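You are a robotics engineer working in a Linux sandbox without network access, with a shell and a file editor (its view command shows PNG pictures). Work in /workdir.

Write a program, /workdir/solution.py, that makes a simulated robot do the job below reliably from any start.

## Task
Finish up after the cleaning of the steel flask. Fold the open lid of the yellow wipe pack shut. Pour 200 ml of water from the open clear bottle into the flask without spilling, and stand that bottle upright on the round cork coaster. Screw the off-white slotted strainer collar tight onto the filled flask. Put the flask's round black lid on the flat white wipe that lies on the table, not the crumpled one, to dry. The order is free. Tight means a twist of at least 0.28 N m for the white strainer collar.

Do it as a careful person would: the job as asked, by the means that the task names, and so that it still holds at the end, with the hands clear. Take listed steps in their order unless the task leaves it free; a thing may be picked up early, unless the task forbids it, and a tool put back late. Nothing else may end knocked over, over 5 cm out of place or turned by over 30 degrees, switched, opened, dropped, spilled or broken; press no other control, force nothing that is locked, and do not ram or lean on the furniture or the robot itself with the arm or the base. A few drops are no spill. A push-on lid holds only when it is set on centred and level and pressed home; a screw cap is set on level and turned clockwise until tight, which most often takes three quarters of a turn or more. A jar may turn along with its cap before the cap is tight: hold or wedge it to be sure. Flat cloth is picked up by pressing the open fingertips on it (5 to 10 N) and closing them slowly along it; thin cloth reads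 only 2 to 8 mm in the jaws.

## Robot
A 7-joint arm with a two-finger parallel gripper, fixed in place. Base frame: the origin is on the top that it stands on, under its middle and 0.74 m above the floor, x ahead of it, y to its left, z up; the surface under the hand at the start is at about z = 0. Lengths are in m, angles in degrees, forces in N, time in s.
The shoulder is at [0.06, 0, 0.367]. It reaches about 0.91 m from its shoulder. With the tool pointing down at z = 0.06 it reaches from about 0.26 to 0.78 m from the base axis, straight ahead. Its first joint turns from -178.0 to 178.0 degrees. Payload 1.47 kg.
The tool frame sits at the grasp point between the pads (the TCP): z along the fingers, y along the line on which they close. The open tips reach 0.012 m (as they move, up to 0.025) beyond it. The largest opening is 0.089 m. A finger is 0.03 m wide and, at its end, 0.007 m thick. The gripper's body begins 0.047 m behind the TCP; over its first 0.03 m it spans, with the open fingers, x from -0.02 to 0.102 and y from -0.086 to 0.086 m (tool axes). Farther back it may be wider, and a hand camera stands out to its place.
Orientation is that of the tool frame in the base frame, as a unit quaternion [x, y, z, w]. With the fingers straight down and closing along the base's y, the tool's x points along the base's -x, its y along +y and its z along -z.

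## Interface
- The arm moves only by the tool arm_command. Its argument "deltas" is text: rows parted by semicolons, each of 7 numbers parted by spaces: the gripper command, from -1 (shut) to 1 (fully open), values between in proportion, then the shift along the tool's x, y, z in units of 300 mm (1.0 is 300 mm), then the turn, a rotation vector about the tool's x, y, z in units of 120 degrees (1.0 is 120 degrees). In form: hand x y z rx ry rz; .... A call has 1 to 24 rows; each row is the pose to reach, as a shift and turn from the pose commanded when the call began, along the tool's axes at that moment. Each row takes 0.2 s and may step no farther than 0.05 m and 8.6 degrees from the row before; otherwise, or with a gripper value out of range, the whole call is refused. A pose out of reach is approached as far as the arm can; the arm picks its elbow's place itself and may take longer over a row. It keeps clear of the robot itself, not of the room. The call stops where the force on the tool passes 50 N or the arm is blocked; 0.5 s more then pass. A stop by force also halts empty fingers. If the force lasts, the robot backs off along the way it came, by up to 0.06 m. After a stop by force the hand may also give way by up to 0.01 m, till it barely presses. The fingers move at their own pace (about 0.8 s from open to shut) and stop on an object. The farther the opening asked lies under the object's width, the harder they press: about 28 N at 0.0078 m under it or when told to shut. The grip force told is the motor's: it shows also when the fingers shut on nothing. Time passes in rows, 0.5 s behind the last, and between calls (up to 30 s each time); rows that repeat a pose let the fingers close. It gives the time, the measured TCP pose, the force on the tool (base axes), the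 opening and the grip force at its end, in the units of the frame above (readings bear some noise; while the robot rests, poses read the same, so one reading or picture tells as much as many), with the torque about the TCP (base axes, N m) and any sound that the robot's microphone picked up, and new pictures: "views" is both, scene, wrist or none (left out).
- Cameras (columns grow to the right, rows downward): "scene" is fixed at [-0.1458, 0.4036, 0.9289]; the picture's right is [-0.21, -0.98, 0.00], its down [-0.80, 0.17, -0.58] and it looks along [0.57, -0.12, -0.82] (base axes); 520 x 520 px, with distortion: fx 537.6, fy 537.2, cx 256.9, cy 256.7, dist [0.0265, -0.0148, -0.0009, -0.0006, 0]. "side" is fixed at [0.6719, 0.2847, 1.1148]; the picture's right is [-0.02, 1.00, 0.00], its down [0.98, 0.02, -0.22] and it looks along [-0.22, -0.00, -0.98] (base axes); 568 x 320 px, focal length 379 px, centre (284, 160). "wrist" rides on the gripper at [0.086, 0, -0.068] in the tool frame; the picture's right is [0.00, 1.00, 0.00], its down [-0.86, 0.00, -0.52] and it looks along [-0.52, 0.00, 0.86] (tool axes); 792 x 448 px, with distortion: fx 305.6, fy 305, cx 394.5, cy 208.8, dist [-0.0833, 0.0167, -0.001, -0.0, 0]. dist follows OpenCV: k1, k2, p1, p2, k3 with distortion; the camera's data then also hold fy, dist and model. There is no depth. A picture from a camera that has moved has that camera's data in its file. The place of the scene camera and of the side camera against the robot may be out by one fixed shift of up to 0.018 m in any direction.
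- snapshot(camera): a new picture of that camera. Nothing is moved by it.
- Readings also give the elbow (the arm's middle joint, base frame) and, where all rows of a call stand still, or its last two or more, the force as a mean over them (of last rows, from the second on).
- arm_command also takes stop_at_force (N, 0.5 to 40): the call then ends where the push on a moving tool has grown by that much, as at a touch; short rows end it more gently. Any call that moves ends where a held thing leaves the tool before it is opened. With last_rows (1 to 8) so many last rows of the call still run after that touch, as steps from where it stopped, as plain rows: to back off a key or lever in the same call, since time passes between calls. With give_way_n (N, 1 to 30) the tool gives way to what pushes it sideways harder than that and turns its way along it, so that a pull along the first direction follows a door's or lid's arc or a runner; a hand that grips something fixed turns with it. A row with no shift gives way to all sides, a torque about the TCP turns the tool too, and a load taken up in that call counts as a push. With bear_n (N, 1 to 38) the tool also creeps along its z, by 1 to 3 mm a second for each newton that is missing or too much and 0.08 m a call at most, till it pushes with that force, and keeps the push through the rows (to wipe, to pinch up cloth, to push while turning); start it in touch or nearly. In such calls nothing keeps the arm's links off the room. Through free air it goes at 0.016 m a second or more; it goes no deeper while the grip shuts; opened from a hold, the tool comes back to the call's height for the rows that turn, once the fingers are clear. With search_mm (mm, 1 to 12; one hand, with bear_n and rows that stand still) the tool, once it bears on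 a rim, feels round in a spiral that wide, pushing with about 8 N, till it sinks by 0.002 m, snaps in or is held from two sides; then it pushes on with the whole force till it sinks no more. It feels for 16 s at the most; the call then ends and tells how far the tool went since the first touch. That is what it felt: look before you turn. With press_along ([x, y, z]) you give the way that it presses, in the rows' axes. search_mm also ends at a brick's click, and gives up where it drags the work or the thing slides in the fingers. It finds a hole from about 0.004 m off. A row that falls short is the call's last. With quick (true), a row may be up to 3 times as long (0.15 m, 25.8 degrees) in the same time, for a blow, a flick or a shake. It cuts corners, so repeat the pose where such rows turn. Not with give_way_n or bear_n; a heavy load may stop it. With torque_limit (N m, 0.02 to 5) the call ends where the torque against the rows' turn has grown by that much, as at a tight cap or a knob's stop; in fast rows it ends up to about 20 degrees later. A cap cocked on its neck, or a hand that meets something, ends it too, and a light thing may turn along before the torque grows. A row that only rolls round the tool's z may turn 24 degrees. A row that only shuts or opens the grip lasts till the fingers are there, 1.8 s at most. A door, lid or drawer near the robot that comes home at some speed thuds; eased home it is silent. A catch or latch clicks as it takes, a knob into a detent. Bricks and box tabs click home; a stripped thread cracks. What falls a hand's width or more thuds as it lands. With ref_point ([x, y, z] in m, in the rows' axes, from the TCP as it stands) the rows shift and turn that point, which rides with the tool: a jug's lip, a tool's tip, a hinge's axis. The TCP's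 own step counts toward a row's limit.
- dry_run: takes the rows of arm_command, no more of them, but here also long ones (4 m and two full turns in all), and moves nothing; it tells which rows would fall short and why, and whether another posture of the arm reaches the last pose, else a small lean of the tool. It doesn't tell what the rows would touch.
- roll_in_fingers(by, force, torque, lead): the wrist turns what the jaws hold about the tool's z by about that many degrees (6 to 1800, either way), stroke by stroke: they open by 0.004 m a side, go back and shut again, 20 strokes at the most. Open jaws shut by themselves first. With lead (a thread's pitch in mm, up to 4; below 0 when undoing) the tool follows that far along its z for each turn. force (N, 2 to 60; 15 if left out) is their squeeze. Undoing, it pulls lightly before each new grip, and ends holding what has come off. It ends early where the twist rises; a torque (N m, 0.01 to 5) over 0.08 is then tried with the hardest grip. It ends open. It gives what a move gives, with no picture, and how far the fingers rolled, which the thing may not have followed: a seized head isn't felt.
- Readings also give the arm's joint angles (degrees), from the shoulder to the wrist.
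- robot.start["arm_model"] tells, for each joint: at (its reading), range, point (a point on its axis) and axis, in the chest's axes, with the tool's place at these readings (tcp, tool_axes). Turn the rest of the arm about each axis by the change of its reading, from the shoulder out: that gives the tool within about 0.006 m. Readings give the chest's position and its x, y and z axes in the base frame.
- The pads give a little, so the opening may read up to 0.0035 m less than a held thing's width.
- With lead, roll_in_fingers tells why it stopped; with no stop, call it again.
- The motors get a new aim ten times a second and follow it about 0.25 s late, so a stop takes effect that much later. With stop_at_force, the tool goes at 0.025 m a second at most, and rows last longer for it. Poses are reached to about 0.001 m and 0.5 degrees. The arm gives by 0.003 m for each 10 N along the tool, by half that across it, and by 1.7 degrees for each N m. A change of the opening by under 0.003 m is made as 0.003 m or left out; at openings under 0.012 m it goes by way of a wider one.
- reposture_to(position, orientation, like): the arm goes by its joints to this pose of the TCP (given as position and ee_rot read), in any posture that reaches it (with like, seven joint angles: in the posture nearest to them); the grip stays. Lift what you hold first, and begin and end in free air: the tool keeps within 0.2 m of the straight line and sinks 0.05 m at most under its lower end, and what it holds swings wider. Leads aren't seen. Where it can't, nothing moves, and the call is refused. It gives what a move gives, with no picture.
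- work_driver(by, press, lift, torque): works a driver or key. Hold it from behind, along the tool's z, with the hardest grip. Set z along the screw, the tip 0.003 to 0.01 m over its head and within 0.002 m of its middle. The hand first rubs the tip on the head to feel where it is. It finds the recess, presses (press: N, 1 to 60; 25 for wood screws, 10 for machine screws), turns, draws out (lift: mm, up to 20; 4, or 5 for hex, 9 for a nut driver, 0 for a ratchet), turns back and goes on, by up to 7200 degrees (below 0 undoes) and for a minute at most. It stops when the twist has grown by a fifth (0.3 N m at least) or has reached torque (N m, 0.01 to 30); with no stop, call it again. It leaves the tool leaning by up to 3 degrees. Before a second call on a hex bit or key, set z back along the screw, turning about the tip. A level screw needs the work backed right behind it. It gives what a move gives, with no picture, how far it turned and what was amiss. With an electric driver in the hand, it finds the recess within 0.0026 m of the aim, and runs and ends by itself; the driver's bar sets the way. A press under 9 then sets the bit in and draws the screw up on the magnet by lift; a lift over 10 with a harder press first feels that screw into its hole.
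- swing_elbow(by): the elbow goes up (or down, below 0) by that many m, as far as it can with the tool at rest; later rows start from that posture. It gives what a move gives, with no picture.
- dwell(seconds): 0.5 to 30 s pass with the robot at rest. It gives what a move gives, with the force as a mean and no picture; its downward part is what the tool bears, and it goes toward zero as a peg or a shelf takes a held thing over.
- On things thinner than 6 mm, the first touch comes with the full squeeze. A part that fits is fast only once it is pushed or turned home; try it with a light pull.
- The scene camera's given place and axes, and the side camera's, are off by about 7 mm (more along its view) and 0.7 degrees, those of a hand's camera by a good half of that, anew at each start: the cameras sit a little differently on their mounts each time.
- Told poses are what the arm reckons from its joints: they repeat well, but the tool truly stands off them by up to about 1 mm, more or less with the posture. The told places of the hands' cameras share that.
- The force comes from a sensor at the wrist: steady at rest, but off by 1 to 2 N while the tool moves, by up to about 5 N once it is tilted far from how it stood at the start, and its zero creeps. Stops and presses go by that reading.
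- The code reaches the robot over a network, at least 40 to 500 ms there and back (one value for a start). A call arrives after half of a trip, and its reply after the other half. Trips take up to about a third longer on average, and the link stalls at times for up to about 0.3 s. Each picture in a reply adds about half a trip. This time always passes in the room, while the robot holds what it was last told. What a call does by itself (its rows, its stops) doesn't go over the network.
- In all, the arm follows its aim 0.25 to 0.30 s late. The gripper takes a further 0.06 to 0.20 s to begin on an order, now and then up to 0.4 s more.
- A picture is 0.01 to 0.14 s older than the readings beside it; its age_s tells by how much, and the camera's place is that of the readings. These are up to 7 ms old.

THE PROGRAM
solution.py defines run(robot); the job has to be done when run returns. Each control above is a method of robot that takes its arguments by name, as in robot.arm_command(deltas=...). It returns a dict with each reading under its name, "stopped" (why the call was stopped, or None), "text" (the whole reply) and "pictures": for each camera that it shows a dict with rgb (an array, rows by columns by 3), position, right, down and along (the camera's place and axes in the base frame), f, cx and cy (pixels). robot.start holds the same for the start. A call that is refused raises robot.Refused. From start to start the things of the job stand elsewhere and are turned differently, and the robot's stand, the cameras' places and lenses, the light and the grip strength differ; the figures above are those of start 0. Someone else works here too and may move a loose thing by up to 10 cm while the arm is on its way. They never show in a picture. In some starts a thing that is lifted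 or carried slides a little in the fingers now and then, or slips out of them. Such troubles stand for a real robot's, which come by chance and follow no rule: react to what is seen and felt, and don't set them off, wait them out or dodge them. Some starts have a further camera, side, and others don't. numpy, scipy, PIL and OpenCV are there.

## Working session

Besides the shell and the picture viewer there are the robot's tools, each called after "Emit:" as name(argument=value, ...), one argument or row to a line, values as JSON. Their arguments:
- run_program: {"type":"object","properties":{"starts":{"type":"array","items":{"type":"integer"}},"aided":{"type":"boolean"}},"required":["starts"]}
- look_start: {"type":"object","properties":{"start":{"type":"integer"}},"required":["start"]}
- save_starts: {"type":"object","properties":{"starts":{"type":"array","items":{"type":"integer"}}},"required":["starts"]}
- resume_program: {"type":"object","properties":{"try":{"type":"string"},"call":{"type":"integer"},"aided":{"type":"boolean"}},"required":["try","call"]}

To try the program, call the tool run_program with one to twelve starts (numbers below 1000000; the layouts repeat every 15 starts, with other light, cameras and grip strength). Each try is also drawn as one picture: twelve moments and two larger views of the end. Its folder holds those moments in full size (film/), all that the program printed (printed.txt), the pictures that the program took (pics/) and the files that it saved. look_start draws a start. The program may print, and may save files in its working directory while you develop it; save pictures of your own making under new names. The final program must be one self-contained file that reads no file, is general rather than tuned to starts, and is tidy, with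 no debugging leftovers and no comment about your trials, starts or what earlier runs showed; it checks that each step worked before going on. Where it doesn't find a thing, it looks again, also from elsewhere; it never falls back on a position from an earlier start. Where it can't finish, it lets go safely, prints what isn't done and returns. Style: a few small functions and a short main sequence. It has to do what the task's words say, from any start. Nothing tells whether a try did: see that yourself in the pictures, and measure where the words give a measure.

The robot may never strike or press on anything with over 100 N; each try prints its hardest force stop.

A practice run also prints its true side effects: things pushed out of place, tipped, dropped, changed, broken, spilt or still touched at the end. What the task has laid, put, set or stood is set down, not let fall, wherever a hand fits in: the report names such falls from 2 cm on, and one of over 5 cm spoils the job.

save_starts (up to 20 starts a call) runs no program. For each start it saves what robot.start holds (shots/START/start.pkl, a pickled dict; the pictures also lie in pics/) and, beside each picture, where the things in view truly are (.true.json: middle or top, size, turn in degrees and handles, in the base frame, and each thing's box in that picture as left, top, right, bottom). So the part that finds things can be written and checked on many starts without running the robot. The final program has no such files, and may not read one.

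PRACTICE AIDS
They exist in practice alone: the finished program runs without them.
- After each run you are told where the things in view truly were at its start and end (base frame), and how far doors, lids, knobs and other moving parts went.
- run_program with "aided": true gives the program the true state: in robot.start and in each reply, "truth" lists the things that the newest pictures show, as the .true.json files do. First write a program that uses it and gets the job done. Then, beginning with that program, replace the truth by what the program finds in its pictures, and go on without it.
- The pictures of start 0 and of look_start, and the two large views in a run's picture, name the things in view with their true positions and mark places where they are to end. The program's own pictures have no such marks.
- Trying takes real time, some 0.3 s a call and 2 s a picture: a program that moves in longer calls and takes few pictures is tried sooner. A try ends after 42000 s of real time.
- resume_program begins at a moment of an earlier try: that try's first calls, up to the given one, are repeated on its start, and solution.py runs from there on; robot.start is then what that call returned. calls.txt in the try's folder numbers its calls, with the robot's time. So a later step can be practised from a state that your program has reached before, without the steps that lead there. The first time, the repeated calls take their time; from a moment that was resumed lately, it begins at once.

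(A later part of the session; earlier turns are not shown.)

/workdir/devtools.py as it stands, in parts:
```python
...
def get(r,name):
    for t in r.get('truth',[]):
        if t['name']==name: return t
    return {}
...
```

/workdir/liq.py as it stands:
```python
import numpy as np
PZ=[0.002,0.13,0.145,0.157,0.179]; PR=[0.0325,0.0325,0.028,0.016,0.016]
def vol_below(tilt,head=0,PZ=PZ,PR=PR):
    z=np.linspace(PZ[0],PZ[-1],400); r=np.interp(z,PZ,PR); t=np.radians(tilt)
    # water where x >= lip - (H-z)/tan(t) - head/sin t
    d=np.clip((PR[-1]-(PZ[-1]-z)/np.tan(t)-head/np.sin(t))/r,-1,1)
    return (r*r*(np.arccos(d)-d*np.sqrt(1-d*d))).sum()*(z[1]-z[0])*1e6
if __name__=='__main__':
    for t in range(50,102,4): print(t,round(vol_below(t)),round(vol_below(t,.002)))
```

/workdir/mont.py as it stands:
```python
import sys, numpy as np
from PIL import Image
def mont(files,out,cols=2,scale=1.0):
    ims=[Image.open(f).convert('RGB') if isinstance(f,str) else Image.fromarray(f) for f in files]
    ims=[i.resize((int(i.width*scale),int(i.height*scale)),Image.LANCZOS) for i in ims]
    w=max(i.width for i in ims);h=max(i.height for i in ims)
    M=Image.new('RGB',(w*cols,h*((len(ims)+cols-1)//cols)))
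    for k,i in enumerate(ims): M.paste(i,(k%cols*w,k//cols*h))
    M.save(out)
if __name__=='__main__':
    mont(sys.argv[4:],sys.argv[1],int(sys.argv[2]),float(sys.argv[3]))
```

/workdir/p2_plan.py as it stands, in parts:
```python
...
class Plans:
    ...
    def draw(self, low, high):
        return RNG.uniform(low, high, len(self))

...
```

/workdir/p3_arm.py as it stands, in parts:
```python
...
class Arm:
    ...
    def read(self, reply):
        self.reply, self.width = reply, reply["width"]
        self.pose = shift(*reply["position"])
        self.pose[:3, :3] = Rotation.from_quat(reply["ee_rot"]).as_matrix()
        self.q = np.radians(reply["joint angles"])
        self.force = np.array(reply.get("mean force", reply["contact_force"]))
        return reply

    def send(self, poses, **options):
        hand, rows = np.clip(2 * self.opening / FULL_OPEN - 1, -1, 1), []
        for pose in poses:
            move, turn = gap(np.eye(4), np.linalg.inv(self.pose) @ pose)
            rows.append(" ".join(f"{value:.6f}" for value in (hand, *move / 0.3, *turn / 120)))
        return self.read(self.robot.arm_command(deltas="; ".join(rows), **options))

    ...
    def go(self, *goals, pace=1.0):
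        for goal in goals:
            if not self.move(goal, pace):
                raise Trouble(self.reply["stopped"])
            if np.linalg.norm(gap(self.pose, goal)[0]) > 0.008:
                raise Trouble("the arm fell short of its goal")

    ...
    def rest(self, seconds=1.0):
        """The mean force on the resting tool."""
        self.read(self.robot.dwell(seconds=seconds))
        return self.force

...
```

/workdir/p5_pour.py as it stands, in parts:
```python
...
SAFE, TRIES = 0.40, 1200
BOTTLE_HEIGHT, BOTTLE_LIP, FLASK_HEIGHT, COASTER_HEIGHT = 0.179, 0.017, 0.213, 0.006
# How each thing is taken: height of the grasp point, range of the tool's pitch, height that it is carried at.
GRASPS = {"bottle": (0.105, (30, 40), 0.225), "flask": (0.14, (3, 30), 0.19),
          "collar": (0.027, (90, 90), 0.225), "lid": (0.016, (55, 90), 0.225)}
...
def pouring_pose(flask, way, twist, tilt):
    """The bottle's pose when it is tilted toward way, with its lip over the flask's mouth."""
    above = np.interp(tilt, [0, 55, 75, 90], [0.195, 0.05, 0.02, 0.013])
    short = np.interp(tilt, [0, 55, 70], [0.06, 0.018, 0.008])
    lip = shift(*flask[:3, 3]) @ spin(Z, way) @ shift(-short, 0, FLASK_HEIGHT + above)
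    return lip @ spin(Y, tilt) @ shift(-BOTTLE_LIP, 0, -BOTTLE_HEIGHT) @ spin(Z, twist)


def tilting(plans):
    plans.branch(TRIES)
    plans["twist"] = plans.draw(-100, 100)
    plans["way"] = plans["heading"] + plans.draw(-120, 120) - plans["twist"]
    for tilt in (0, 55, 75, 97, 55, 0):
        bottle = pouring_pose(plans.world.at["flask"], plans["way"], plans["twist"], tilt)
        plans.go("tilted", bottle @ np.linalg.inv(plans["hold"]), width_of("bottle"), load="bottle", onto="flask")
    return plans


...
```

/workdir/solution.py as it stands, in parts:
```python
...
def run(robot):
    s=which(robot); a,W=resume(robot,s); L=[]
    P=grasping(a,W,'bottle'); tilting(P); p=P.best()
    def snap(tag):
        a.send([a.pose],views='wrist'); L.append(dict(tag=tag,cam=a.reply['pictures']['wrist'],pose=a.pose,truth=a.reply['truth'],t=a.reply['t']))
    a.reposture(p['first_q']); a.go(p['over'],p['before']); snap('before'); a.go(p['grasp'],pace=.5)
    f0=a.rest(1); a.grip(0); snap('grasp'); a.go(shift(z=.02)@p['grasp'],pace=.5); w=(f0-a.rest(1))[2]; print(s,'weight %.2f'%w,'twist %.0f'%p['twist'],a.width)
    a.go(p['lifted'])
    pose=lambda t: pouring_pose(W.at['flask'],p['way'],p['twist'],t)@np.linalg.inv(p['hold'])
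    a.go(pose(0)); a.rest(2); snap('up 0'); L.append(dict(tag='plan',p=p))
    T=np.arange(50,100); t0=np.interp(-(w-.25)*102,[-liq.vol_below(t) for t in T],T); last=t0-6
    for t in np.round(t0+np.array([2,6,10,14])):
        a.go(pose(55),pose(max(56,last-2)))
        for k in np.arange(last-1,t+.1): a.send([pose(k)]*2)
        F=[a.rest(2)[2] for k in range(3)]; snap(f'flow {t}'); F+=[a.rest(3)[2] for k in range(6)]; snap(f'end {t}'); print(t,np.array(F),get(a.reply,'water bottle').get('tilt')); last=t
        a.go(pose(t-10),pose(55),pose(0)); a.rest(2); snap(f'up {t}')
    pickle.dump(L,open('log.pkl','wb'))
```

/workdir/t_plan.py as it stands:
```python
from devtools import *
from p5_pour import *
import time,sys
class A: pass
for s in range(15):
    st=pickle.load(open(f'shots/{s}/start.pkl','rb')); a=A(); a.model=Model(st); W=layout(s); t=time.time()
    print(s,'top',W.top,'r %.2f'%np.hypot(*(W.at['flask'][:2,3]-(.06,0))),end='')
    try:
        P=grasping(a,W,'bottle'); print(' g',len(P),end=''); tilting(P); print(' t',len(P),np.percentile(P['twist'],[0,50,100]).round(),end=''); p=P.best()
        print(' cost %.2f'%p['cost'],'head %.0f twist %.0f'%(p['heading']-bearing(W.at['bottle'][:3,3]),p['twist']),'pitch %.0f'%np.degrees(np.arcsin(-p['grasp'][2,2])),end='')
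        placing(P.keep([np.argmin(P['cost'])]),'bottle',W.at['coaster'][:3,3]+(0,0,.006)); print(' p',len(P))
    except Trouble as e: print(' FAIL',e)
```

Emit:
run_program(
  starts=[3,0,1],
  aided=true,
)

```text
start 3: the program ran to its end; ended at 242 s after 113 calls; force stops 0; side effects: spilled 5 ml or g; water bottle is still touched; something was spilt; picture: runs/017_start3/film.png
truly, at the start (base frame, m): wipe pack lid middle [0.571, 0.49, 0.075], turned to 115.0 degrees (shut 0.0, open 150.0); water bottle middle [0.62, 0.131, 0.09], turned 135.0 degrees; steel flask middle [0.602, 0.243, 0.107], turned -31.0 degrees; coaster middle [0.217, 0.469, 0.003], turned -40.0 degrees; black flask lid middle [0.692, 0.319, 0.013], turned 15.0 degrees; folded wipe middle [0.769, 0.155, 0.001], its own corners [[0.769, 0.065, 0.0], [0.677, 0.202, 0.0], [0.734, 0.228, 0.0], [0.77, 0.072, 0.001]], 63% lying open; blue bottle cap middle [0.428, 0.123, 0.159], turned 135.0 degrees
truly, at the end (base frame, m): wipe pack lid middle [0.571, 0.49, 0.075], turned to 115.0 degrees (shut 0.0, open 150.0); water bottle middle [0.621, 0.171, 0.318], turned 166.0 degrees; steel flask middle [0.602, 0.243, 0.107], turned -31.0 degrees; coaster middle [0.217, 0.469, 0.003], turned -40.0 degrees; black flask lid middle [0.692, 0.319, 0.013], turned 15.0 degrees; folded wipe middle [0.769, 0.155, 0.001], its own corners [[0.769, 0.065, 0.0], [0.677, 0.202, 0.0], [0.734, 0.228, 0.0], [0.77, 0.072, 0.001]], 63% lying open; blue bottle cap middle [0.428, 0.123, 0.159], turned 135.0 degrees; frosted bottle middle [0.428, 0.123, 0.082], turned 135.0 degrees; flat remote power key middle [0.622, 0.017, 0.014], slid to -0.0 (shut 0.0, open 0.001); flat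 remote number three key middle [0.633, 0.009, 0.014], slid to -0.0 (shut 0.0, open 0.001); flat remote number six key middle [0.642, 0.002, 0.014], slid to -0.0 (shut 0.0, open 0.001); flat remote number nine key middle [0.652, -0.006, 0.014], slid to -0.0 (shut 0.0, open 0.001); rounded remote control middle [0.631, -0.03, 0.025], turned 150.0 degrees; flat remote brighter key middle [0.661, -0.013, 0.014], slid to -0.0 (shut 0.0, open 0.001); white strainer collar middle [0.467, 0.269, 0.019], turned 135.0 degrees; battery cover middle [0.672, -0.054, 0.033], turned 150.0 degrees
truly, parts that move: wipe pack lid turns from 0 (shut) to 150 (open) degrees: 115 at the start, 115 to 115 on the way, 115 at the end; flat remote power key slides from 0 (shut) to 1 (open) mm: -0 at the start, -0 to -0 on the way, -0 at the end; flat remote number three key slides from 0 (shut) to 1 (open) mm: -0 at the start, -0 to -0 on the way, -0 at the end; flat remote number six key slides from 0 (shut) to 1 (open) mm: -0 at the start, -0 to -0 on the way, -0 at the end; flat remote number nine key slides from 0 (shut) to 1 (open) mm: -0 at the start, -0 to -0 on the way, -0 at the end; flat remote brighter key slides from 0 (shut) to 1 (open) mm: -0 at the start, -0 to -0 on the way, -0 at the end; flat remote channel up key slides from 0 (shut) to 1 (open) mm: -0 at the start, -0 to -0 on the way, -0 at the end
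3 weight 3.25 twist 14 0.0643
79.0 [-3.32 -3.36 -3.35 -3.37 -3.44 -3.42 -3.43 -3.42 -3.42] 77
83.0 [-3.03 -2.93 -2.85 -2.83 -2.8  -2.76 -2.81 -2.83 -2.87] 82
87.0 [-2.26 -2.11 -2.06 -2.05 -2.05 -2.04 -2.01 -1.96 -1.93] 86
91.0 [-1.52 -1.39 -1.32 -1.28 -1.26 -1.24 -1.23 -1.24 -1.22] 90

start 0: the program ran to its end; ended at 237 s after 113 calls; force stops 0; side effects: water bottle is still touched; picture: runs/017_start0/film.png
truly, at the start (base frame, m): wipe pack lid middle [0.571, 0.49, 0.075], turned to 115.0 degrees (shut 0.0, open 150.0); water bottle middle [0.62, 0.131, 0.09], turned 135.0 degrees; steel flask middle [0.519, 0.188, 0.107], turned -4.0 degrees; coaster middle [0.198, 0.331, 0.003], turned 127.0 degrees; black flask lid middle [0.686, 0.304, 0.013], turned 135.0 degrees; folded wipe middle [0.769, 0.155, 0.001], its own corners [[0.769, 0.065, 0.0], [0.677, 0.202, 0.0], [0.734, 0.228, 0.0], [0.77, 0.072, 0.001]], 63% lying open; blue bottle cap middle [0.428, 0.123, 0.159], turned 135.0 degrees
truly, at the end (base frame, m): wipe pack lid middle [0.571, 0.49, 0.075], turned to 115.0 degrees (shut 0.0, open 150.0); water bottle middle [0.537, 0.116, 0.316], turned 153.0 degrees; steel flask middle [0.519, 0.188, 0.107], turned -4.0 degrees; coaster middle [0.198, 0.331, 0.003], turned 127.0 degrees; black flask lid middle [0.686, 0.304, 0.013], turned 135.0 degrees; folded wipe middle [0.769, 0.155, 0.001], its own corners [[0.769, 0.065, 0.0], [0.677, 0.202, 0.0], [0.734, 0.228, 0.0], [0.77, 0.072, 0.001]], 63% lying open; blue bottle cap middle [0.428, 0.123, 0.159], turned 135.0 degrees; frosted bottle middle [0.428, 0.123, 0.082], turned 135.0 degrees; rounded remote control middle [0.631, -0.03, 0.025], turned 150.0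 degrees; white strainer collar middle [0.467, 0.269, 0.019], turned 135.0 degrees; battery cover middle [0.672, -0.054, 0.033], turned 150.0 degrees; white bottle cap middle [0.41, -0.014, 0.009], turned 135.0 degrees; flat remote control middle [0.677, -0.043, 0.007], turned 143.0 degrees; new toothpick middle [0.294, -0.036, 0.002], turned 155.0 degrees; new toothpick middle [0.291, -0.041, 0.002], turned 156.0 degrees; new toothpick middle [0.291, -0.046, 0.002], turned 155.0 degrees
truly, parts that move: wipe pack lid turns from 0 (shut) to 150 (open) degrees: 115 at the start, 115 to 115 on the way, 115 at the end; flat remote power key slides from 0 (shut) to 1 (open) mm: -0 at the start, -0 to -0 on the way, -0 at the end; flat remote number three key slides from 0 (shut) to 1 (open) mm: -0 at the start, -0 to -0 on the way, -0 at the end; flat remote number six key slides from 0 (shut) to 1 (open) mm: -0 at the start, -0 to -0 on the way, -0 at the end; flat remote number nine key slides from 0 (shut) to 1 (open) mm: -0 at the start, -0 to -0 on the way, -0 at the end; flat remote brighter key slides from 0 (shut) to 1 (open) mm: -0 at the start, -0 to -0 on the way, -0 at the end; flat remote channel up key slides from 0 (shut) to 1 (open) mm: -0 at the start, -0 to -0 on the way, -0 at the end
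0 weight 2.93 twist 22 0.0643
81.0 [-2.84 -2.86 -2.85 -2.84 -2.87 -2.85 -2.82 -2.8  -2.82] 78
85.0 [-2.64 -2.57 -2.58 -2.55 -2.53 -2.5  -2.48 -2.47 -2.49] 82
89.0 [-2.1  -1.95 -1.89 -1.79 -1.69 -1.68 -1.65 -1.64 -1.65] 86
93.0 [-1.4  -1.34 -1.31 -1.34 -1.32 -1.29 -1.24 -1.24 -1.26] 90

start 1: the program ran to its end; ended at 269 s after 114 calls; force stops 0; side effects: water bottle is still touched; picture: runs/017_start1/film.png
truly, at the start (base frame, m): wipe pack lid middle [0.693, 0.1, 0.345], turned to 115.0 degrees (shut 0.0, open 150.0); water bottle middle [0.353, 0.308, 0.36], turned 17.0 degrees; steel flask middle [0.504, 0.287, 0.377], turned 118.0 degrees; coaster middle [0.656, 0.474, 0.273], turned 71.0 degrees; black flask lid middle [0.465, 0.18, 0.283], turned -158.0 degrees; folded wipe middle [0.316, 0.196, 0.271], its own corners [[0.252, 0.261, 0.27], [0.414, 0.228, 0.27], [0.392, 0.17, 0.27], [0.256, 0.255, 0.271]], 63% lying open; battery cover middle [0.236, 0.413, 0.303], turned 15.0 degrees; flat remote channel up key middle [0.199, 0.381, 0.284], slid to -0.0 (shut 0.0, open 0.001); flat remote channel down key middle [0.187, 0.379, 0.284], slid to -0.0 (shut 0.0, open 0.001); flat remote brighter key middle [0.273, 0.391, 0.284], slid to -0.0 (shut 0.0, open 0.001)
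truly, at the end (base frame, m): wipe pack lid middle [0.693, 0.1, 0.345], turned to 115.0 degrees (shut 0.0, open 150.0); water bottle middle [0.451, 0.33, 0.59], turned 9.0 degrees; steel flask middle [0.504, 0.287, 0.377], turned 118.0 degrees; coaster middle [0.656, 0.474, 0.273], turned 71.0 degrees; black flask lid middle [0.465, 0.18, 0.283], turned -158.0 degrees; folded wipe middle [0.316, 0.196, 0.271], its own corners [[0.252, 0.261, 0.27], [0.414, 0.228, 0.27], [0.392, 0.17, 0.27], [0.256, 0.255, 0.271]], 63% lying open; blue bottle cap middle [0.534, 0.461, 0.429], turned 0.0 degrees; frosted bottle middle [0.534, 0.461, 0.352], turned 0.0 degrees; rounded remote control middle [0.282, 0.425, 0.295], turned 15.0 degrees; white strainer collar middle [0.61, 0.33, 0.289], turned 0.0 degrees; battery cover middle [0.236, 0.413, 0.303], turned 15.0 degrees; flat remote control middle [0.24, 0.401, 0.277], turned 8.0 degrees; white bottle cap middle [0.45, 0.57, 0.279], turned 0.0 degrees; used toothpick middle [0.398, 0.097, 0.271], turned -24.0 degrees; crumpled wipe middle [0.452, 0.041, 0.278], its own corners [[0.386, 0.018, 0.275], [0.471, -0.01, 0.28], [0.53, 0.063, 0.279], [0.369, 0.056, 0.273]], 51% lying open
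truly, parts that move: wipe pack lid turns from 0 (shut) to 150 (open) degrees: 115 at the start, 115 to 115 on the way, 115 at the end; flat remote channel up key slides from 0 (shut) to 1 (open) mm: -0 at the start, -0 to -0 on the way, -0 at the end; flat remote channel down key slides from 0 (shut) to 1 (open) mm: -0 at the start, -0 to -0 on the way, -0 at the end; flat remote brighter key slides from 0 (shut) to 1 (open) mm: -0 at the start, -0 to -0 on the way, -0 at the end; flat remote back key slides from 0 (shut) to 1 (open) mm: -0 at the start, -0 to -0 on the way, -0 at the end; flat remote mute key slides from 0 (shut) to 1 (open) mm: -0 at the start, -0 to -0 on the way, -0 at the end; flat remote volume down key slides from 0 (shut) to 1 (open) mm: -0 at the start, -0 to -0 on the way, -0 at the end; flat remote number three key slides from 0 (shut) to 1 (open) mm: -0 at the start, -0 to -0 on the way, -0 at the end
1 weight 3.53 twist -13 0.0652
78.0 [-3.36 -3.34 -3.34 -3.34 -3.39 -3.42 -3.46 -3.46 -3.43] 62
82.0 [-3.53 -3.55 -3.57 -3.56 -3.57 -3.52 -3.57 -3.63 -3.65] 67
86.0 [-3.87 -3.86 -3.9  -3.85 -3.87 -3.88 -3.91 -3.83 -3.82] 70
90.0 [-3.65 -3.62 -3.62 -3.57 -3.57 -3.6  -3.67 -3.67 -3.66] 74
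```

```bash
cd /workdir
python3 - <<'E'
from devtools import *
from mont import mont
np.set_printoptions(suppress=True,precision=3)
for s in (3,0,1):
    L=pickle.load(open(f'runs/017_start{s}/log.pkl','rb'))
    print(s)
    for l in L:
        if l['tag']=='plan' or l['tag'].startswith('end'): continue
        b=get(l,'water bottle'); c=np.linalg.inv(l['pose'])@(*b['centre'],1)
        print('  ',l['tag'],c[:3],b['tilt'],end=';')
    print()
    if s==3: ims=[l['cam']['rgb'][:,150:640] for l in L if l['tag'].startswith(('flow','up 8','up 9'))]
mont(ims,'v/m.png',4,.8)
E
```

```text
3
   before [-0.013 -0.     0.074] 0;   grasp [-0.013 -0.     0.015] 0;   up 0 [-0.014 -0.     0.016] 0;   flow 79.0 [-0.014 -0.     0.016] 77;   up 79.0 [-0.013  0.     0.016] 1;   flow 83.0 [-0.013  0.     0.016] 82;   up 83.0 [-0.013 -0.     0.017] 1;   flow 87.0 [-0.013 -0.     0.017] 86;   up 87.0 [-0.014 -0.     0.017] 1;   flow 91.0 [-0.013  0.     0.016] 90;   up 91.0 [-0.013  0.     0.016] 1;
0
   before [-0.012  0.001  0.074] 0;   grasp [-0.013  0.     0.015] 0;   up 0 [-0.014  0.     0.017] 1;   flow 81.0 [-0.013  0.001  0.019] 78;   up 81.0 [-0.013  0.     0.02 ] 3;   flow 85.0 [-0.012  0.001  0.019] 82;   up 85.0 [-0.013  0.001  0.019] 2;   flow 89.0 [-0.012  0.     0.019] 86;   up 89.0 [-0.013  0.     0.019] 3;   flow 93.0 [-0.013  0.     0.019] 90;   up 93.0 [-0.013  0.     0.019] 2;
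1
   before [-0.013 -0.     0.073] 0;   grasp [-0.013  0.     0.014] 0;   up 0 [-0.013  0.     0.015] 0;   flow 78.0 [-0.008  0.     0.022] 62;   up 78.0 [-0.007  0.     0.022] 16;   flow 82.0 [-0.009  0.     0.022] 67;   up 82.0 [-0.007  0.     0.022] 16;   flow 86.0 [-0.008 -0.     0.023] 70;   up 86.0 [-0.008  0.001  0.022] 16;   flow 90.0 [-0.008 -0.001  0.022] 74;   up 90.0 [-0.007 -0.     0.021] 17;
```

View /workdir/v/m.png

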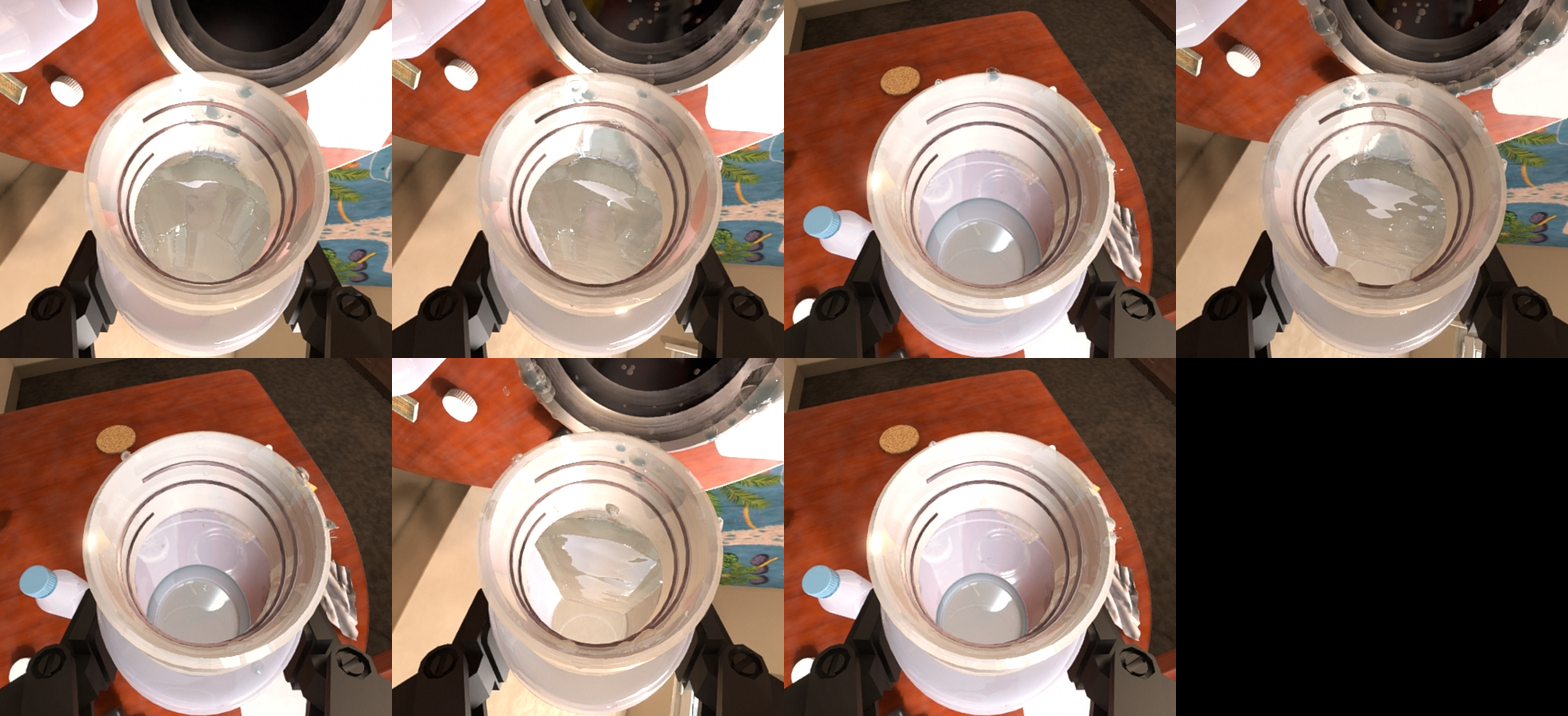

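```bash
cd /workdir && python3 - <<'E'
import numpy as np
# least lip height for 4 mm clearance between bottle outline and flask outline
bz=np.linspace(0,.179,200); br=np.interp(bz,[0,.13,.145,.157,.179],[.0345,.0340,.030,.0195,.0195])
for short in (.008,0,-.004):
    o=[]
    for t in (55,62,68,75,80,85,90,97):
        a=np.radians(t); dx=br-.016; dz=bz-.179; x=dx*np.cos(a)+dz*np.sin(a)-short; z=-dx*np.sin(a)+dz*np.cos(a)
        fz=np.linspace(-.1,0,100); fr=np.interp(fz,[-.025,-.015,0],[.032,.0245,.0245])
        for h in np.arange(0,.08,.0005):
            if np.hypot(x[:,None]+fr,z[:,None]+h-fz).min()>.004 and not ((x>-.0245)&(x<-.02)&(z+h<0)).any(): break
        o.append((t,round(h,4)))
    print(short,[(t,float(h)) for t,h in o])
s=open('/workdir/p5_pour.py').read()
s=s.replace('''plans["twist"] = plans.draw(-100, 100)''','''plans["twist"] = plans.draw(65, 100) * np.sign(plans.draw(-1, 1))''')
s=s.replace('''np.interp(tilt, [0, 55, 75, 90], [0.195, 0.05, 0.02, 0.013])''','''np.interp(tilt, [0, 55, 70, 90], [0.195, 0.055, 0.027, 0.015])''')
s=s.replace('''np.interp(tilt, [0, 55, 70], [0.06, 0.018, 0.008])''','''np.interp(tilt, [0, 55, 70], [0.06, 0.018, 0.0])''')
s=s.replace("(0, 55, 75, 97, 55, 0)","(0, 55, 70, 97, 70, 55, 0)").replace("BOTTLE_LIP, FLASK_HEIGHT, COASTER_HEIGHT = 0.179, 0.017","BOTTLE_LIP, FLASK_HEIGHT, COASTER_HEIGHT = 0.179, 0.016")
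open('/workdir/p5_pour.py','w').write(s)
E
python3 t_plan.py
```

```text
0.008 [(55, 0.0335), (62, 0.0215), (68, 0.0155), (75, 0.0125), (80, 0.011), (85, 0.009), (90, 0.0075), (97, 0.006)]
0 [(55, 0.043), (62, 0.035), (68, 0.0295), (75, 0.0225), (80, 0.018), (85, 0.0145), (90, 0.011), (97, 0.0075)]
-0.004 [(55, 0.047), (62, 0.0385), (68, 0.0325), (75, 0.027), (80, 0.023), (85, 0.0185), (90, 0.0145), (97, 0.01)]
0 top 0.0 r 0.50 g 211 t 91 [-83.  73.  86.] cost 4.40 head 83 twist 69 pitch 32 p 201
1 top 0.27 r 0.53 g 446 t 241 [-87. -65.  86.] cost 3.71 head -66 twist 68 pitch 30 FAIL found no clear way
2 top 0.27 r 0.56 g 325 t 241 [-86. -68.  85.] cost 3.86 head -71 twist -65 pitch 31 FAIL found no clear way
3 top 0.0 r 0.59 g 300 t 80 [-72.  74.  87.] cost 4.15 head 73 twist 69 pitch 31 p 151
4 top 0.0 r 0.48 g 238 t 110 [-78.  74.  87.] cost 4.10 head 76 twist 69 pitch 32 p 177
5 top 0.0 r 0.58 g 235 t 67 [-69.  72.  88.] cost 4.20 head 80 twist 66 pitch 33 p 160
6 top 0.27 r 0.54 g 318 t 289 [-88. -65.  87.] cost 3.50 head -58 twist -65 pitch 31 FAIL found no clear way
7 top 0.27 r 0.59 g 370 t 239 [-87. -67.  86.] cost 3.96 head -39 twist -65 pitch 32 FAIL found no clear way
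8 top 0.27 r 0.73 g 612 t 140 [-87. -69.  88.] cost 3.96 head 78 twist -66 pitch 31 FAIL found no clear way
9 top 0.27 r 0.54 g 293 t 227 [-85. -66.  86.] cost 3.62 head 47 twist -65 pitch 32 FAIL found no clear way
10 top 0.27 r 0.56 g 498 t 234 [-87. -65.  87.] cost 3.66 head -66 twist -66 pitch 30 p 20
11 top 0.0 r 0.52 g 232 t 123 [-80.  74.  86.] cost 3.91 head 91 twist 65 pitch 31 p 186
12 top 0.0 r 0.47 g 221 t 155 [-79.  73.  87.] cost 4.16 head 56 twist 67 pitch 32 p 180
13 top 0.0 r 0.54 g 15 t 111 [-87. -72.  86.] cost 5.91 head 111 twist 65 pitch 30 p 178
14 top 0.0 r 0.56 g 242 t 73 [-77.  77.  88.] cost 3.91 head 51 twist 66 pitch 32 p 168
```

```bash
cd /workdir && sed -i 's/np.interp(tilt, \[0, 55, 70, 90\], \[0.195, 0.055, 0.027, 0.015\])/np.interp(tilt, [0, 55, 70, 80, 90], [0.195, 0.055, 0.029, 0.02, 0.015])/' p5_pour.py && sed -i 's/a.go(pose(55),pose(max(56,last-2)))/a.go(pose(55),pose(70),pose(max(70,last-2)))/; s/a.go(pose(t-10),pose(55),pose(0))/a.go(pose(70),pose(55),pose(0))/; s/,a.width)/,a.width,a.reply["finger_force"])/; s/print(t,np.array(F),/print(t,np.array(F)[[0,1,2,4,8]],/; s/t0+np.array(\[2,6,10,14\])/t0+np.array([5,9,13])/' solution.py
```

```text
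(no output)
```

Emit:
run_program(
  starts=[3,1],
  aided=true,
)

```text
start 3: the program ran to its end; ended at 198 s after 96 calls; force stops 0; side effects: water bottle is still touched; picture: runs/018_start3/film.png
truly, at the start (base frame, m): wipe pack lid middle [0.571, 0.49, 0.075], turned to 115.0 degrees (shut 0.0, open 150.0); water bottle middle [0.62, 0.131, 0.09], turned 135.0 degrees; steel flask middle [0.602, 0.243, 0.107], turned -31.0 degrees; coaster middle [0.217, 0.469, 0.003], turned -40.0 degrees; black flask lid middle [0.692, 0.319, 0.013], turned 15.0 degrees; folded wipe middle [0.769, 0.155, 0.001], its own corners [[0.769, 0.065, 0.0], [0.677, 0.202, 0.0], [0.734, 0.228, 0.0], [0.77, 0.072, 0.001]], 63% lying open; blue bottle cap middle [0.428, 0.123, 0.159], turned 135.0 degrees
truly, at the end (base frame, m): wipe pack lid middle [0.571, 0.49, 0.075], turned to 115.0 degrees (shut 0.0, open 150.0); water bottle middle [0.527, 0.234, 0.318], turned 128.0 degrees; steel flask middle [0.602, 0.243, 0.107], turned -31.0 degrees; coaster middle [0.217, 0.469, 0.003], turned -40.0 degrees; black flask lid middle [0.692, 0.319, 0.013], turned 15.0 degrees; folded wipe middle [0.769, 0.155, 0.0], its own corners [[0.769, 0.065, 0.0], [0.677, 0.202, 0.0], [0.734, 0.228, 0.0], [0.77, 0.072, 0.001]], 63% lying open; blue bottle cap middle [0.428, 0.123, 0.159], turned 135.0 degrees; frosted bottle middle [0.428, 0.123, 0.082], turned 135.0 degrees; white strainer collar middle [0.467, 0.269, 0.019], turned 135.0 degrees; steel cup middle [0.363, 0.394, 0.026], turned 135.0 degrees; flat remote power key middle [0.622, 0.017, 0.014], slid to -0.0 (shut 0.0, open 0.001); flat remote number three key middle [0.633, 0.009,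 0.014], slid to -0.0 (shut 0.0, open 0.001); fresh wipe middle [0.611, 0.473, 0.024], its own corners [[0.611, 0.397, 0.023], [0.666, 0.526, 0.023], [0.631, 0.54, 0.024], [0.576, 0.412, 0.024]], 42% lying open; wet wipe pack middle [0.608, 0.474, 0.026], turned 67.0 degrees; flat remote number six key middle [0.642, 0.002, 0.014], slid to -0.0 (shut 0.0, open 0.001); flat remote number nine key middle [0.652, -0.006, 0.014], slid to -0.0 (shut 0.0, open 0.001)
truly, parts that move: wipe pack lid turns from 0 (shut) to 150 (open) degrees: 115 at the start, 115 to 115 on the way, 115 at the end; flat remote power key slides from 0 (shut) to 1 (open) mm: -0 at the start, -0 to -0 on the way, -0 at the end; flat remote number three key slides from 0 (shut) to 1 (open) mm: -0 at the start, -0 to -0 on the way, -0 at the end; flat remote number six key slides from 0 (shut) to 1 (open) mm: -0 at the start, -0 to -0 on the way, -0 at the end; flat remote number nine key slides from 0 (shut) to 1 (open) mm: -0 at the start, -0 to -0 on the way, -0 at the end; flat remote brighter key slides from 0 (shut) to 1 (open) mm: -0 at the start, -0 to -0 on the way, -0 at the end
3 weight 3.08 twist 66 0.0643 27.6
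84.0 [-2.57 -2.41 -2.39 -2.31 -2.28] 84
88.0 [-1.83 -1.76 -1.7  -1.65 -1.61] 88
92.0 [-1.35 -1.28 -1.22 -1.15 -0.98] 92

start 1: the program ran to its end; ended at 214 s after 95 calls; force stops 0; side effects: spilled 10 ml or g; water bottle is still touched; something was spilt; picture: runs/018_start1/film.png
truly, at the start (base frame, m): wipe pack lid middle [0.693, 0.1, 0.345], turned to 115.0 degrees (shut 0.0, open 150.0); water bottle middle [0.353, 0.308, 0.36], turned 17.0 degrees; steel flask middle [0.504, 0.287, 0.377], turned 118.0 degrees; coaster middle [0.656, 0.474, 0.273], turned 71.0 degrees; black flask lid middle [0.465, 0.18, 0.283], turned -158.0 degrees; folded wipe middle [0.316, 0.196, 0.271], its own corners [[0.252, 0.261, 0.27], [0.414, 0.228, 0.27], [0.392, 0.17, 0.27], [0.256, 0.255, 0.271]], 63% lying open; battery cover middle [0.236, 0.413, 0.303], turned 15.0 degrees; flat remote channel up key middle [0.199, 0.381, 0.284], slid to -0.0 (shut 0.0, open 0.001); flat remote channel down key middle [0.187, 0.379, 0.284], slid to -0.0 (shut 0.0, open 0.001); flat remote brighter key middle [0.273, 0.391, 0.284], slid to -0.0 (shut 0.0, open 0.001)
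truly, at the end (base frame, m): wipe pack lid middle [0.693, 0.1, 0.345], turned to 115.0 degrees (shut 0.0, open 150.0); water bottle middle [0.432, 0.307, 0.589], turned -22.0 degrees; steel flask middle [0.504, 0.287, 0.377], turned 118.0 degrees; coaster middle [0.656, 0.474, 0.273], turned 71.0 degrees; black flask lid middle [0.465, 0.18, 0.283], turned -158.0 degrees; folded wipe middle [0.316, 0.196, 0.271], its own corners [[0.252, 0.261, 0.27], [0.414, 0.228, 0.27], [0.392, 0.17, 0.27], [0.256, 0.255, 0.271]], 63% lying open; blue bottle cap middle [0.534, 0.461, 0.429], turned 0.0 degrees; frosted bottle middle [0.534, 0.461, 0.352], turned 0.0 degrees; rounded remote control middle [0.282, 0.425, 0.295], turned 15.0 degrees; white strainer collar middle [0.61, 0.33, 0.289], turned 0.0 degrees; battery cover middle [0.236, 0.413, 0.303], turned 15.0 degrees; flat remote control middle [0.24, 0.401, 0.277], turned 8.0 degrees; used toothpick middle [0.398, 0.097, 0.271], turned -24.0 degrees; white bottle cap middle [0.45, 0.57, 0.279], turned 0.0 degrees; crumpled wipe middle [0.452, 0.041, 0.278], its own corners [[0.386, 0.018, 0.275], [0.471, -0.01, 0.28], [0.53, 0.063, 0.279], [0.369, 0.056, 0.273]], 51% lying open; fresh wipe middle [0.652, 0.084, 0.294], its own corners [[0.599, 0.138, 0.293], [0.651, 0.008, 0.293], [0.686, 0.022, 0.294], [0.634, 0.152, 0.294]], 42% lying open
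truly, parts that move: wipe pack lid turns from 0 (shut) to 150 (open) degrees: 115 at the start, 115 to 115 on the way, 115 at the end; flat remote channel up key slides from 0 (shut) to 1 (open) mm: -0 at the start, -0 to -0 on the way, -0 at the end; flat remote channel down key slides from 0 (shut) to 1 (open) mm: -0 at the start, -0 to -0 on the way, -0 at the end; flat remote brighter key slides from 0 (shut) to 1 (open) mm: -0 at the start, -0 to -0 on the way, -0 at the end; flat remote number three key slides from 0 (shut) to 1 (open) mm: -0 at the start, -0 to -0 on the way, -0 at the end; flat remote number nine key slides from 0 (shut) to 1 (open) mm: -0 at the start, -0 to -0 on the way, -0 at the end; flat remote mute key slides from 0 (shut) to 1 (open) mm: -0 at the start, -0 to -0 on the way, -0 at the end; flat remote number six key slides from 0 (shut) to 1 (open) mm: -0 at the start, -0 to -0 on the way, -0 at the end
1 weight 3.61 twist 66 0.0644 26.9
80.0 [-3.45 -3.36 -3.34 -3.36 -3.39] 79
84.0 [-2.95 -2.81 -2.74 -2.7  -2.73] 84
88.0 [-2.31 -2.25 -2.16 -2.06 -1.97] 87
```

```bash
cd /workdir && python3 - <<'E'
from devtools import *
from mont import mont
np.set_printoptions(suppress=True,precision=3)
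ims=[]
for s in (3,1):
    L=pickle.load(open(f'runs/018_start{s}/log.pkl','rb'))
    for l in L:
        if l['tag']=='plan' or l['tag'].startswith('end'): continue
        b=get(l,'water bottle'); c=np.linalg.inv(l['pose'])@(*b['centre'],1)
        print('  ',l['tag'],c[:3],b['tilt'],end=';')
    print()
    ims+=[l['cam']['rgb'][:400,230:792] for l in L if l['tag'].startswith(('flow'))]
    if s==1: ims+=[l['cam']['rgb'][:400,230:792] for l in L if l['tag'].startswith(('end'))]
mont(ims,'v/m.png',3,.9)
E
```

```text
   before [-0.014  0.001  0.072] 0;   grasp [-0.014 -0.001  0.014] 0;   up 0 [-0.013 -0.     0.014] 1;   flow 84.0 [-0.013 -0.     0.015] 84;   up 84.0 [-0.013 -0.     0.014] 0;   flow 88.0 [-0.013 -0.     0.016] 89;   up 88.0 [-0.013 -0.     0.014] 1;   flow 92.0 [-0.013 -0.     0.015] 92;   up 92.0 [-0.013  0.     0.015] 0;
   before [-0.014 -0.001  0.074] 0;   grasp [-0.013 -0.     0.013] 0;   up 0 [-0.012 -0.     0.014] 0;   flow 80.0 [-0.012  0.001  0.014] 79;   up 80.0 [-0.012  0.001  0.014] 0;   flow 84.0 [-0.013  0.001  0.015] 84;   up 84.0 [-0.013 -0.     0.013] 0;   flow 88.0 [-0.013  0.001  0.015] 87;   up 88.0 [-0.012  0.001  0.014] 0;
```

View /workdir/v/m.png

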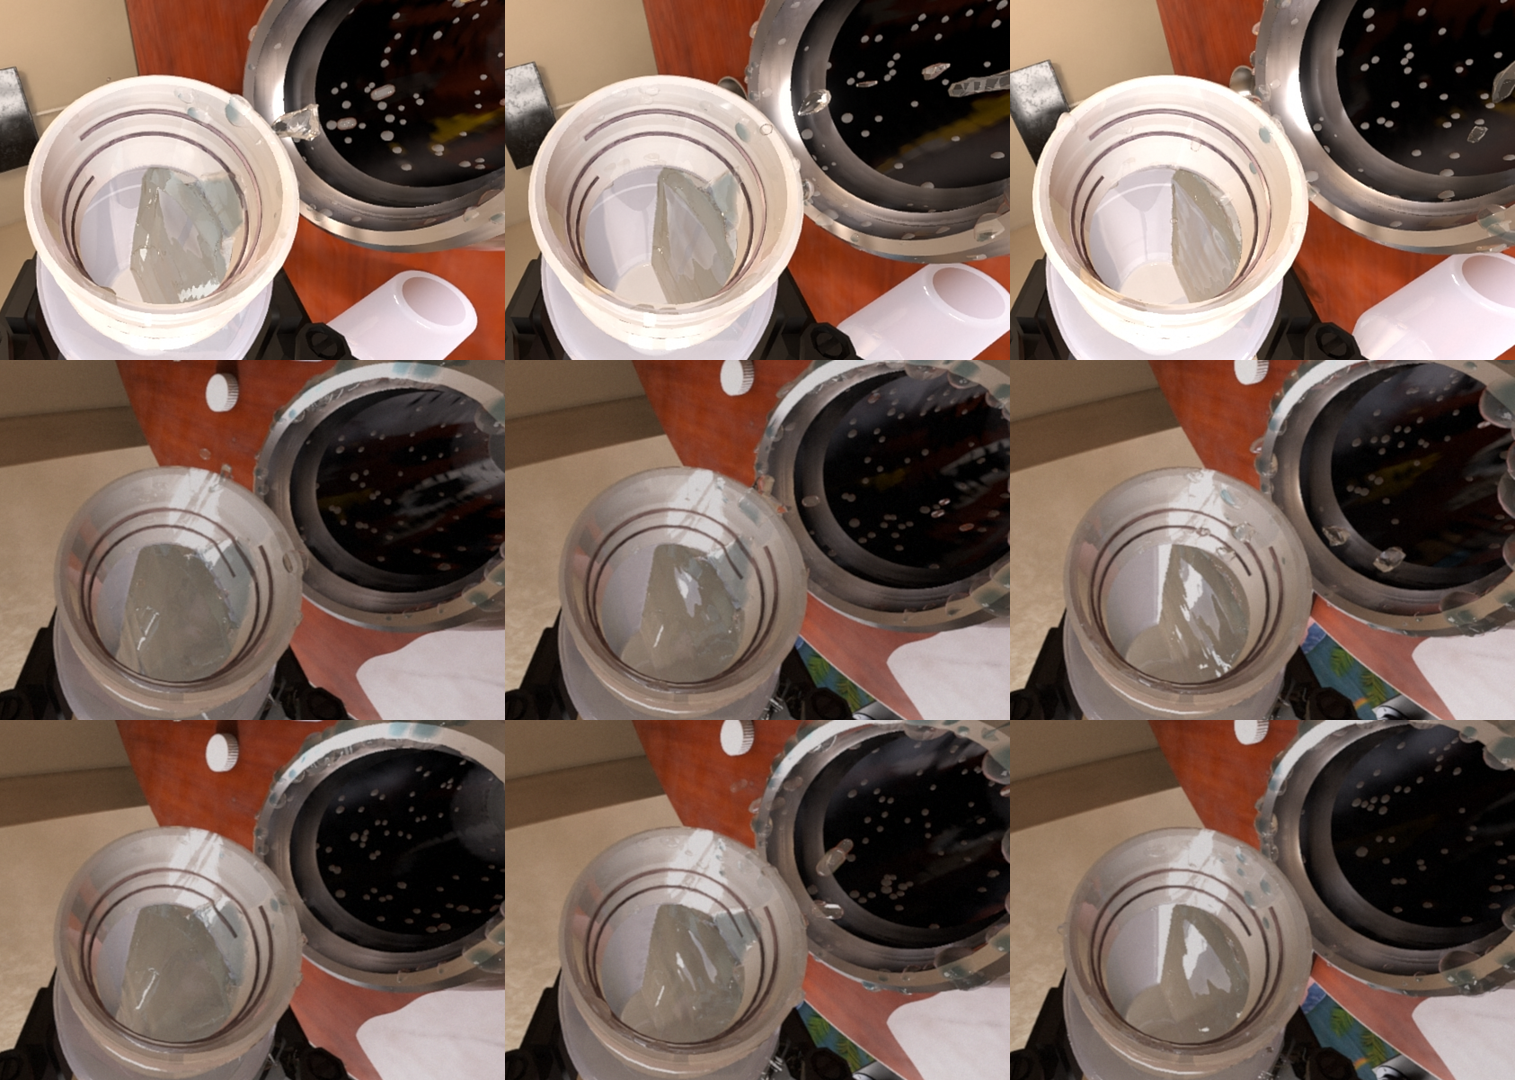

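```bash
cd /workdir
python3 - <<'E'
s=open('/workdir/p5_pour.py').read()
s=s.replace("[0.195, 0.055, 0.029, 0.02, 0.015]","[0.195, 0.05, 0.017, 0.011, 0.008]").replace("[0.06, 0.018, 0.0]","[0.06, 0.022, 0.006]").replace("plans.draw(65, 100)","plans.draw(62, 80)").replace("(0.105, (30, 40), 0.225)","(0.105, (29, 35), 0.225)")
open('/workdir/p5_pour.py','w').write(s)
s=open('/workdir/solution.py').read()
i=s.index("    T=np.arange(50,100)")
s=s[:i]+'''    T=np.arange(50,100); V=[-liq.vol_below(t) for t in T]; t1=np.interp(-(w-.25)*102+200,V,T)
    a.go(pose(55),pose(70)); snap('flow 70')
    path=[pose(k) for k in np.arange(70,t1,.4)]
    for i in range(0,len(path),24): a.send(path[i:i+24])
    snap('flow a'); a.rest(3); snap('flow b'); a.rest(3); print(t1,get(a.reply,'water bottle').get('tilt'))
    a.go(pose(80),pose(70)); snap('flow c'); a.go(pose(55),pose(0)); a.rest(2); snap(f'up {t1}')
    pickle.dump(L,open('log.pkl','wb'))
'''
open('/workdir/solution.py','w').write(s)
E
cat > showlog.py <<'E'
import sys,pickle,glob
from mont import mont
ims=[]
for f in sorted(glob.glob(f'runs/{sys.argv[1]}_*/log.pkl')):
    ims+=[l['cam']['rgb'][:420] for l in pickle.load(open(f,'rb')) if l['tag'].startswith(tuple(sys.argv[3:]))]
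mont(ims,'v/m.png',int(sys.argv[2]),1560/792/int(sys.argv[2]))
E
```

```text
(no output)
```

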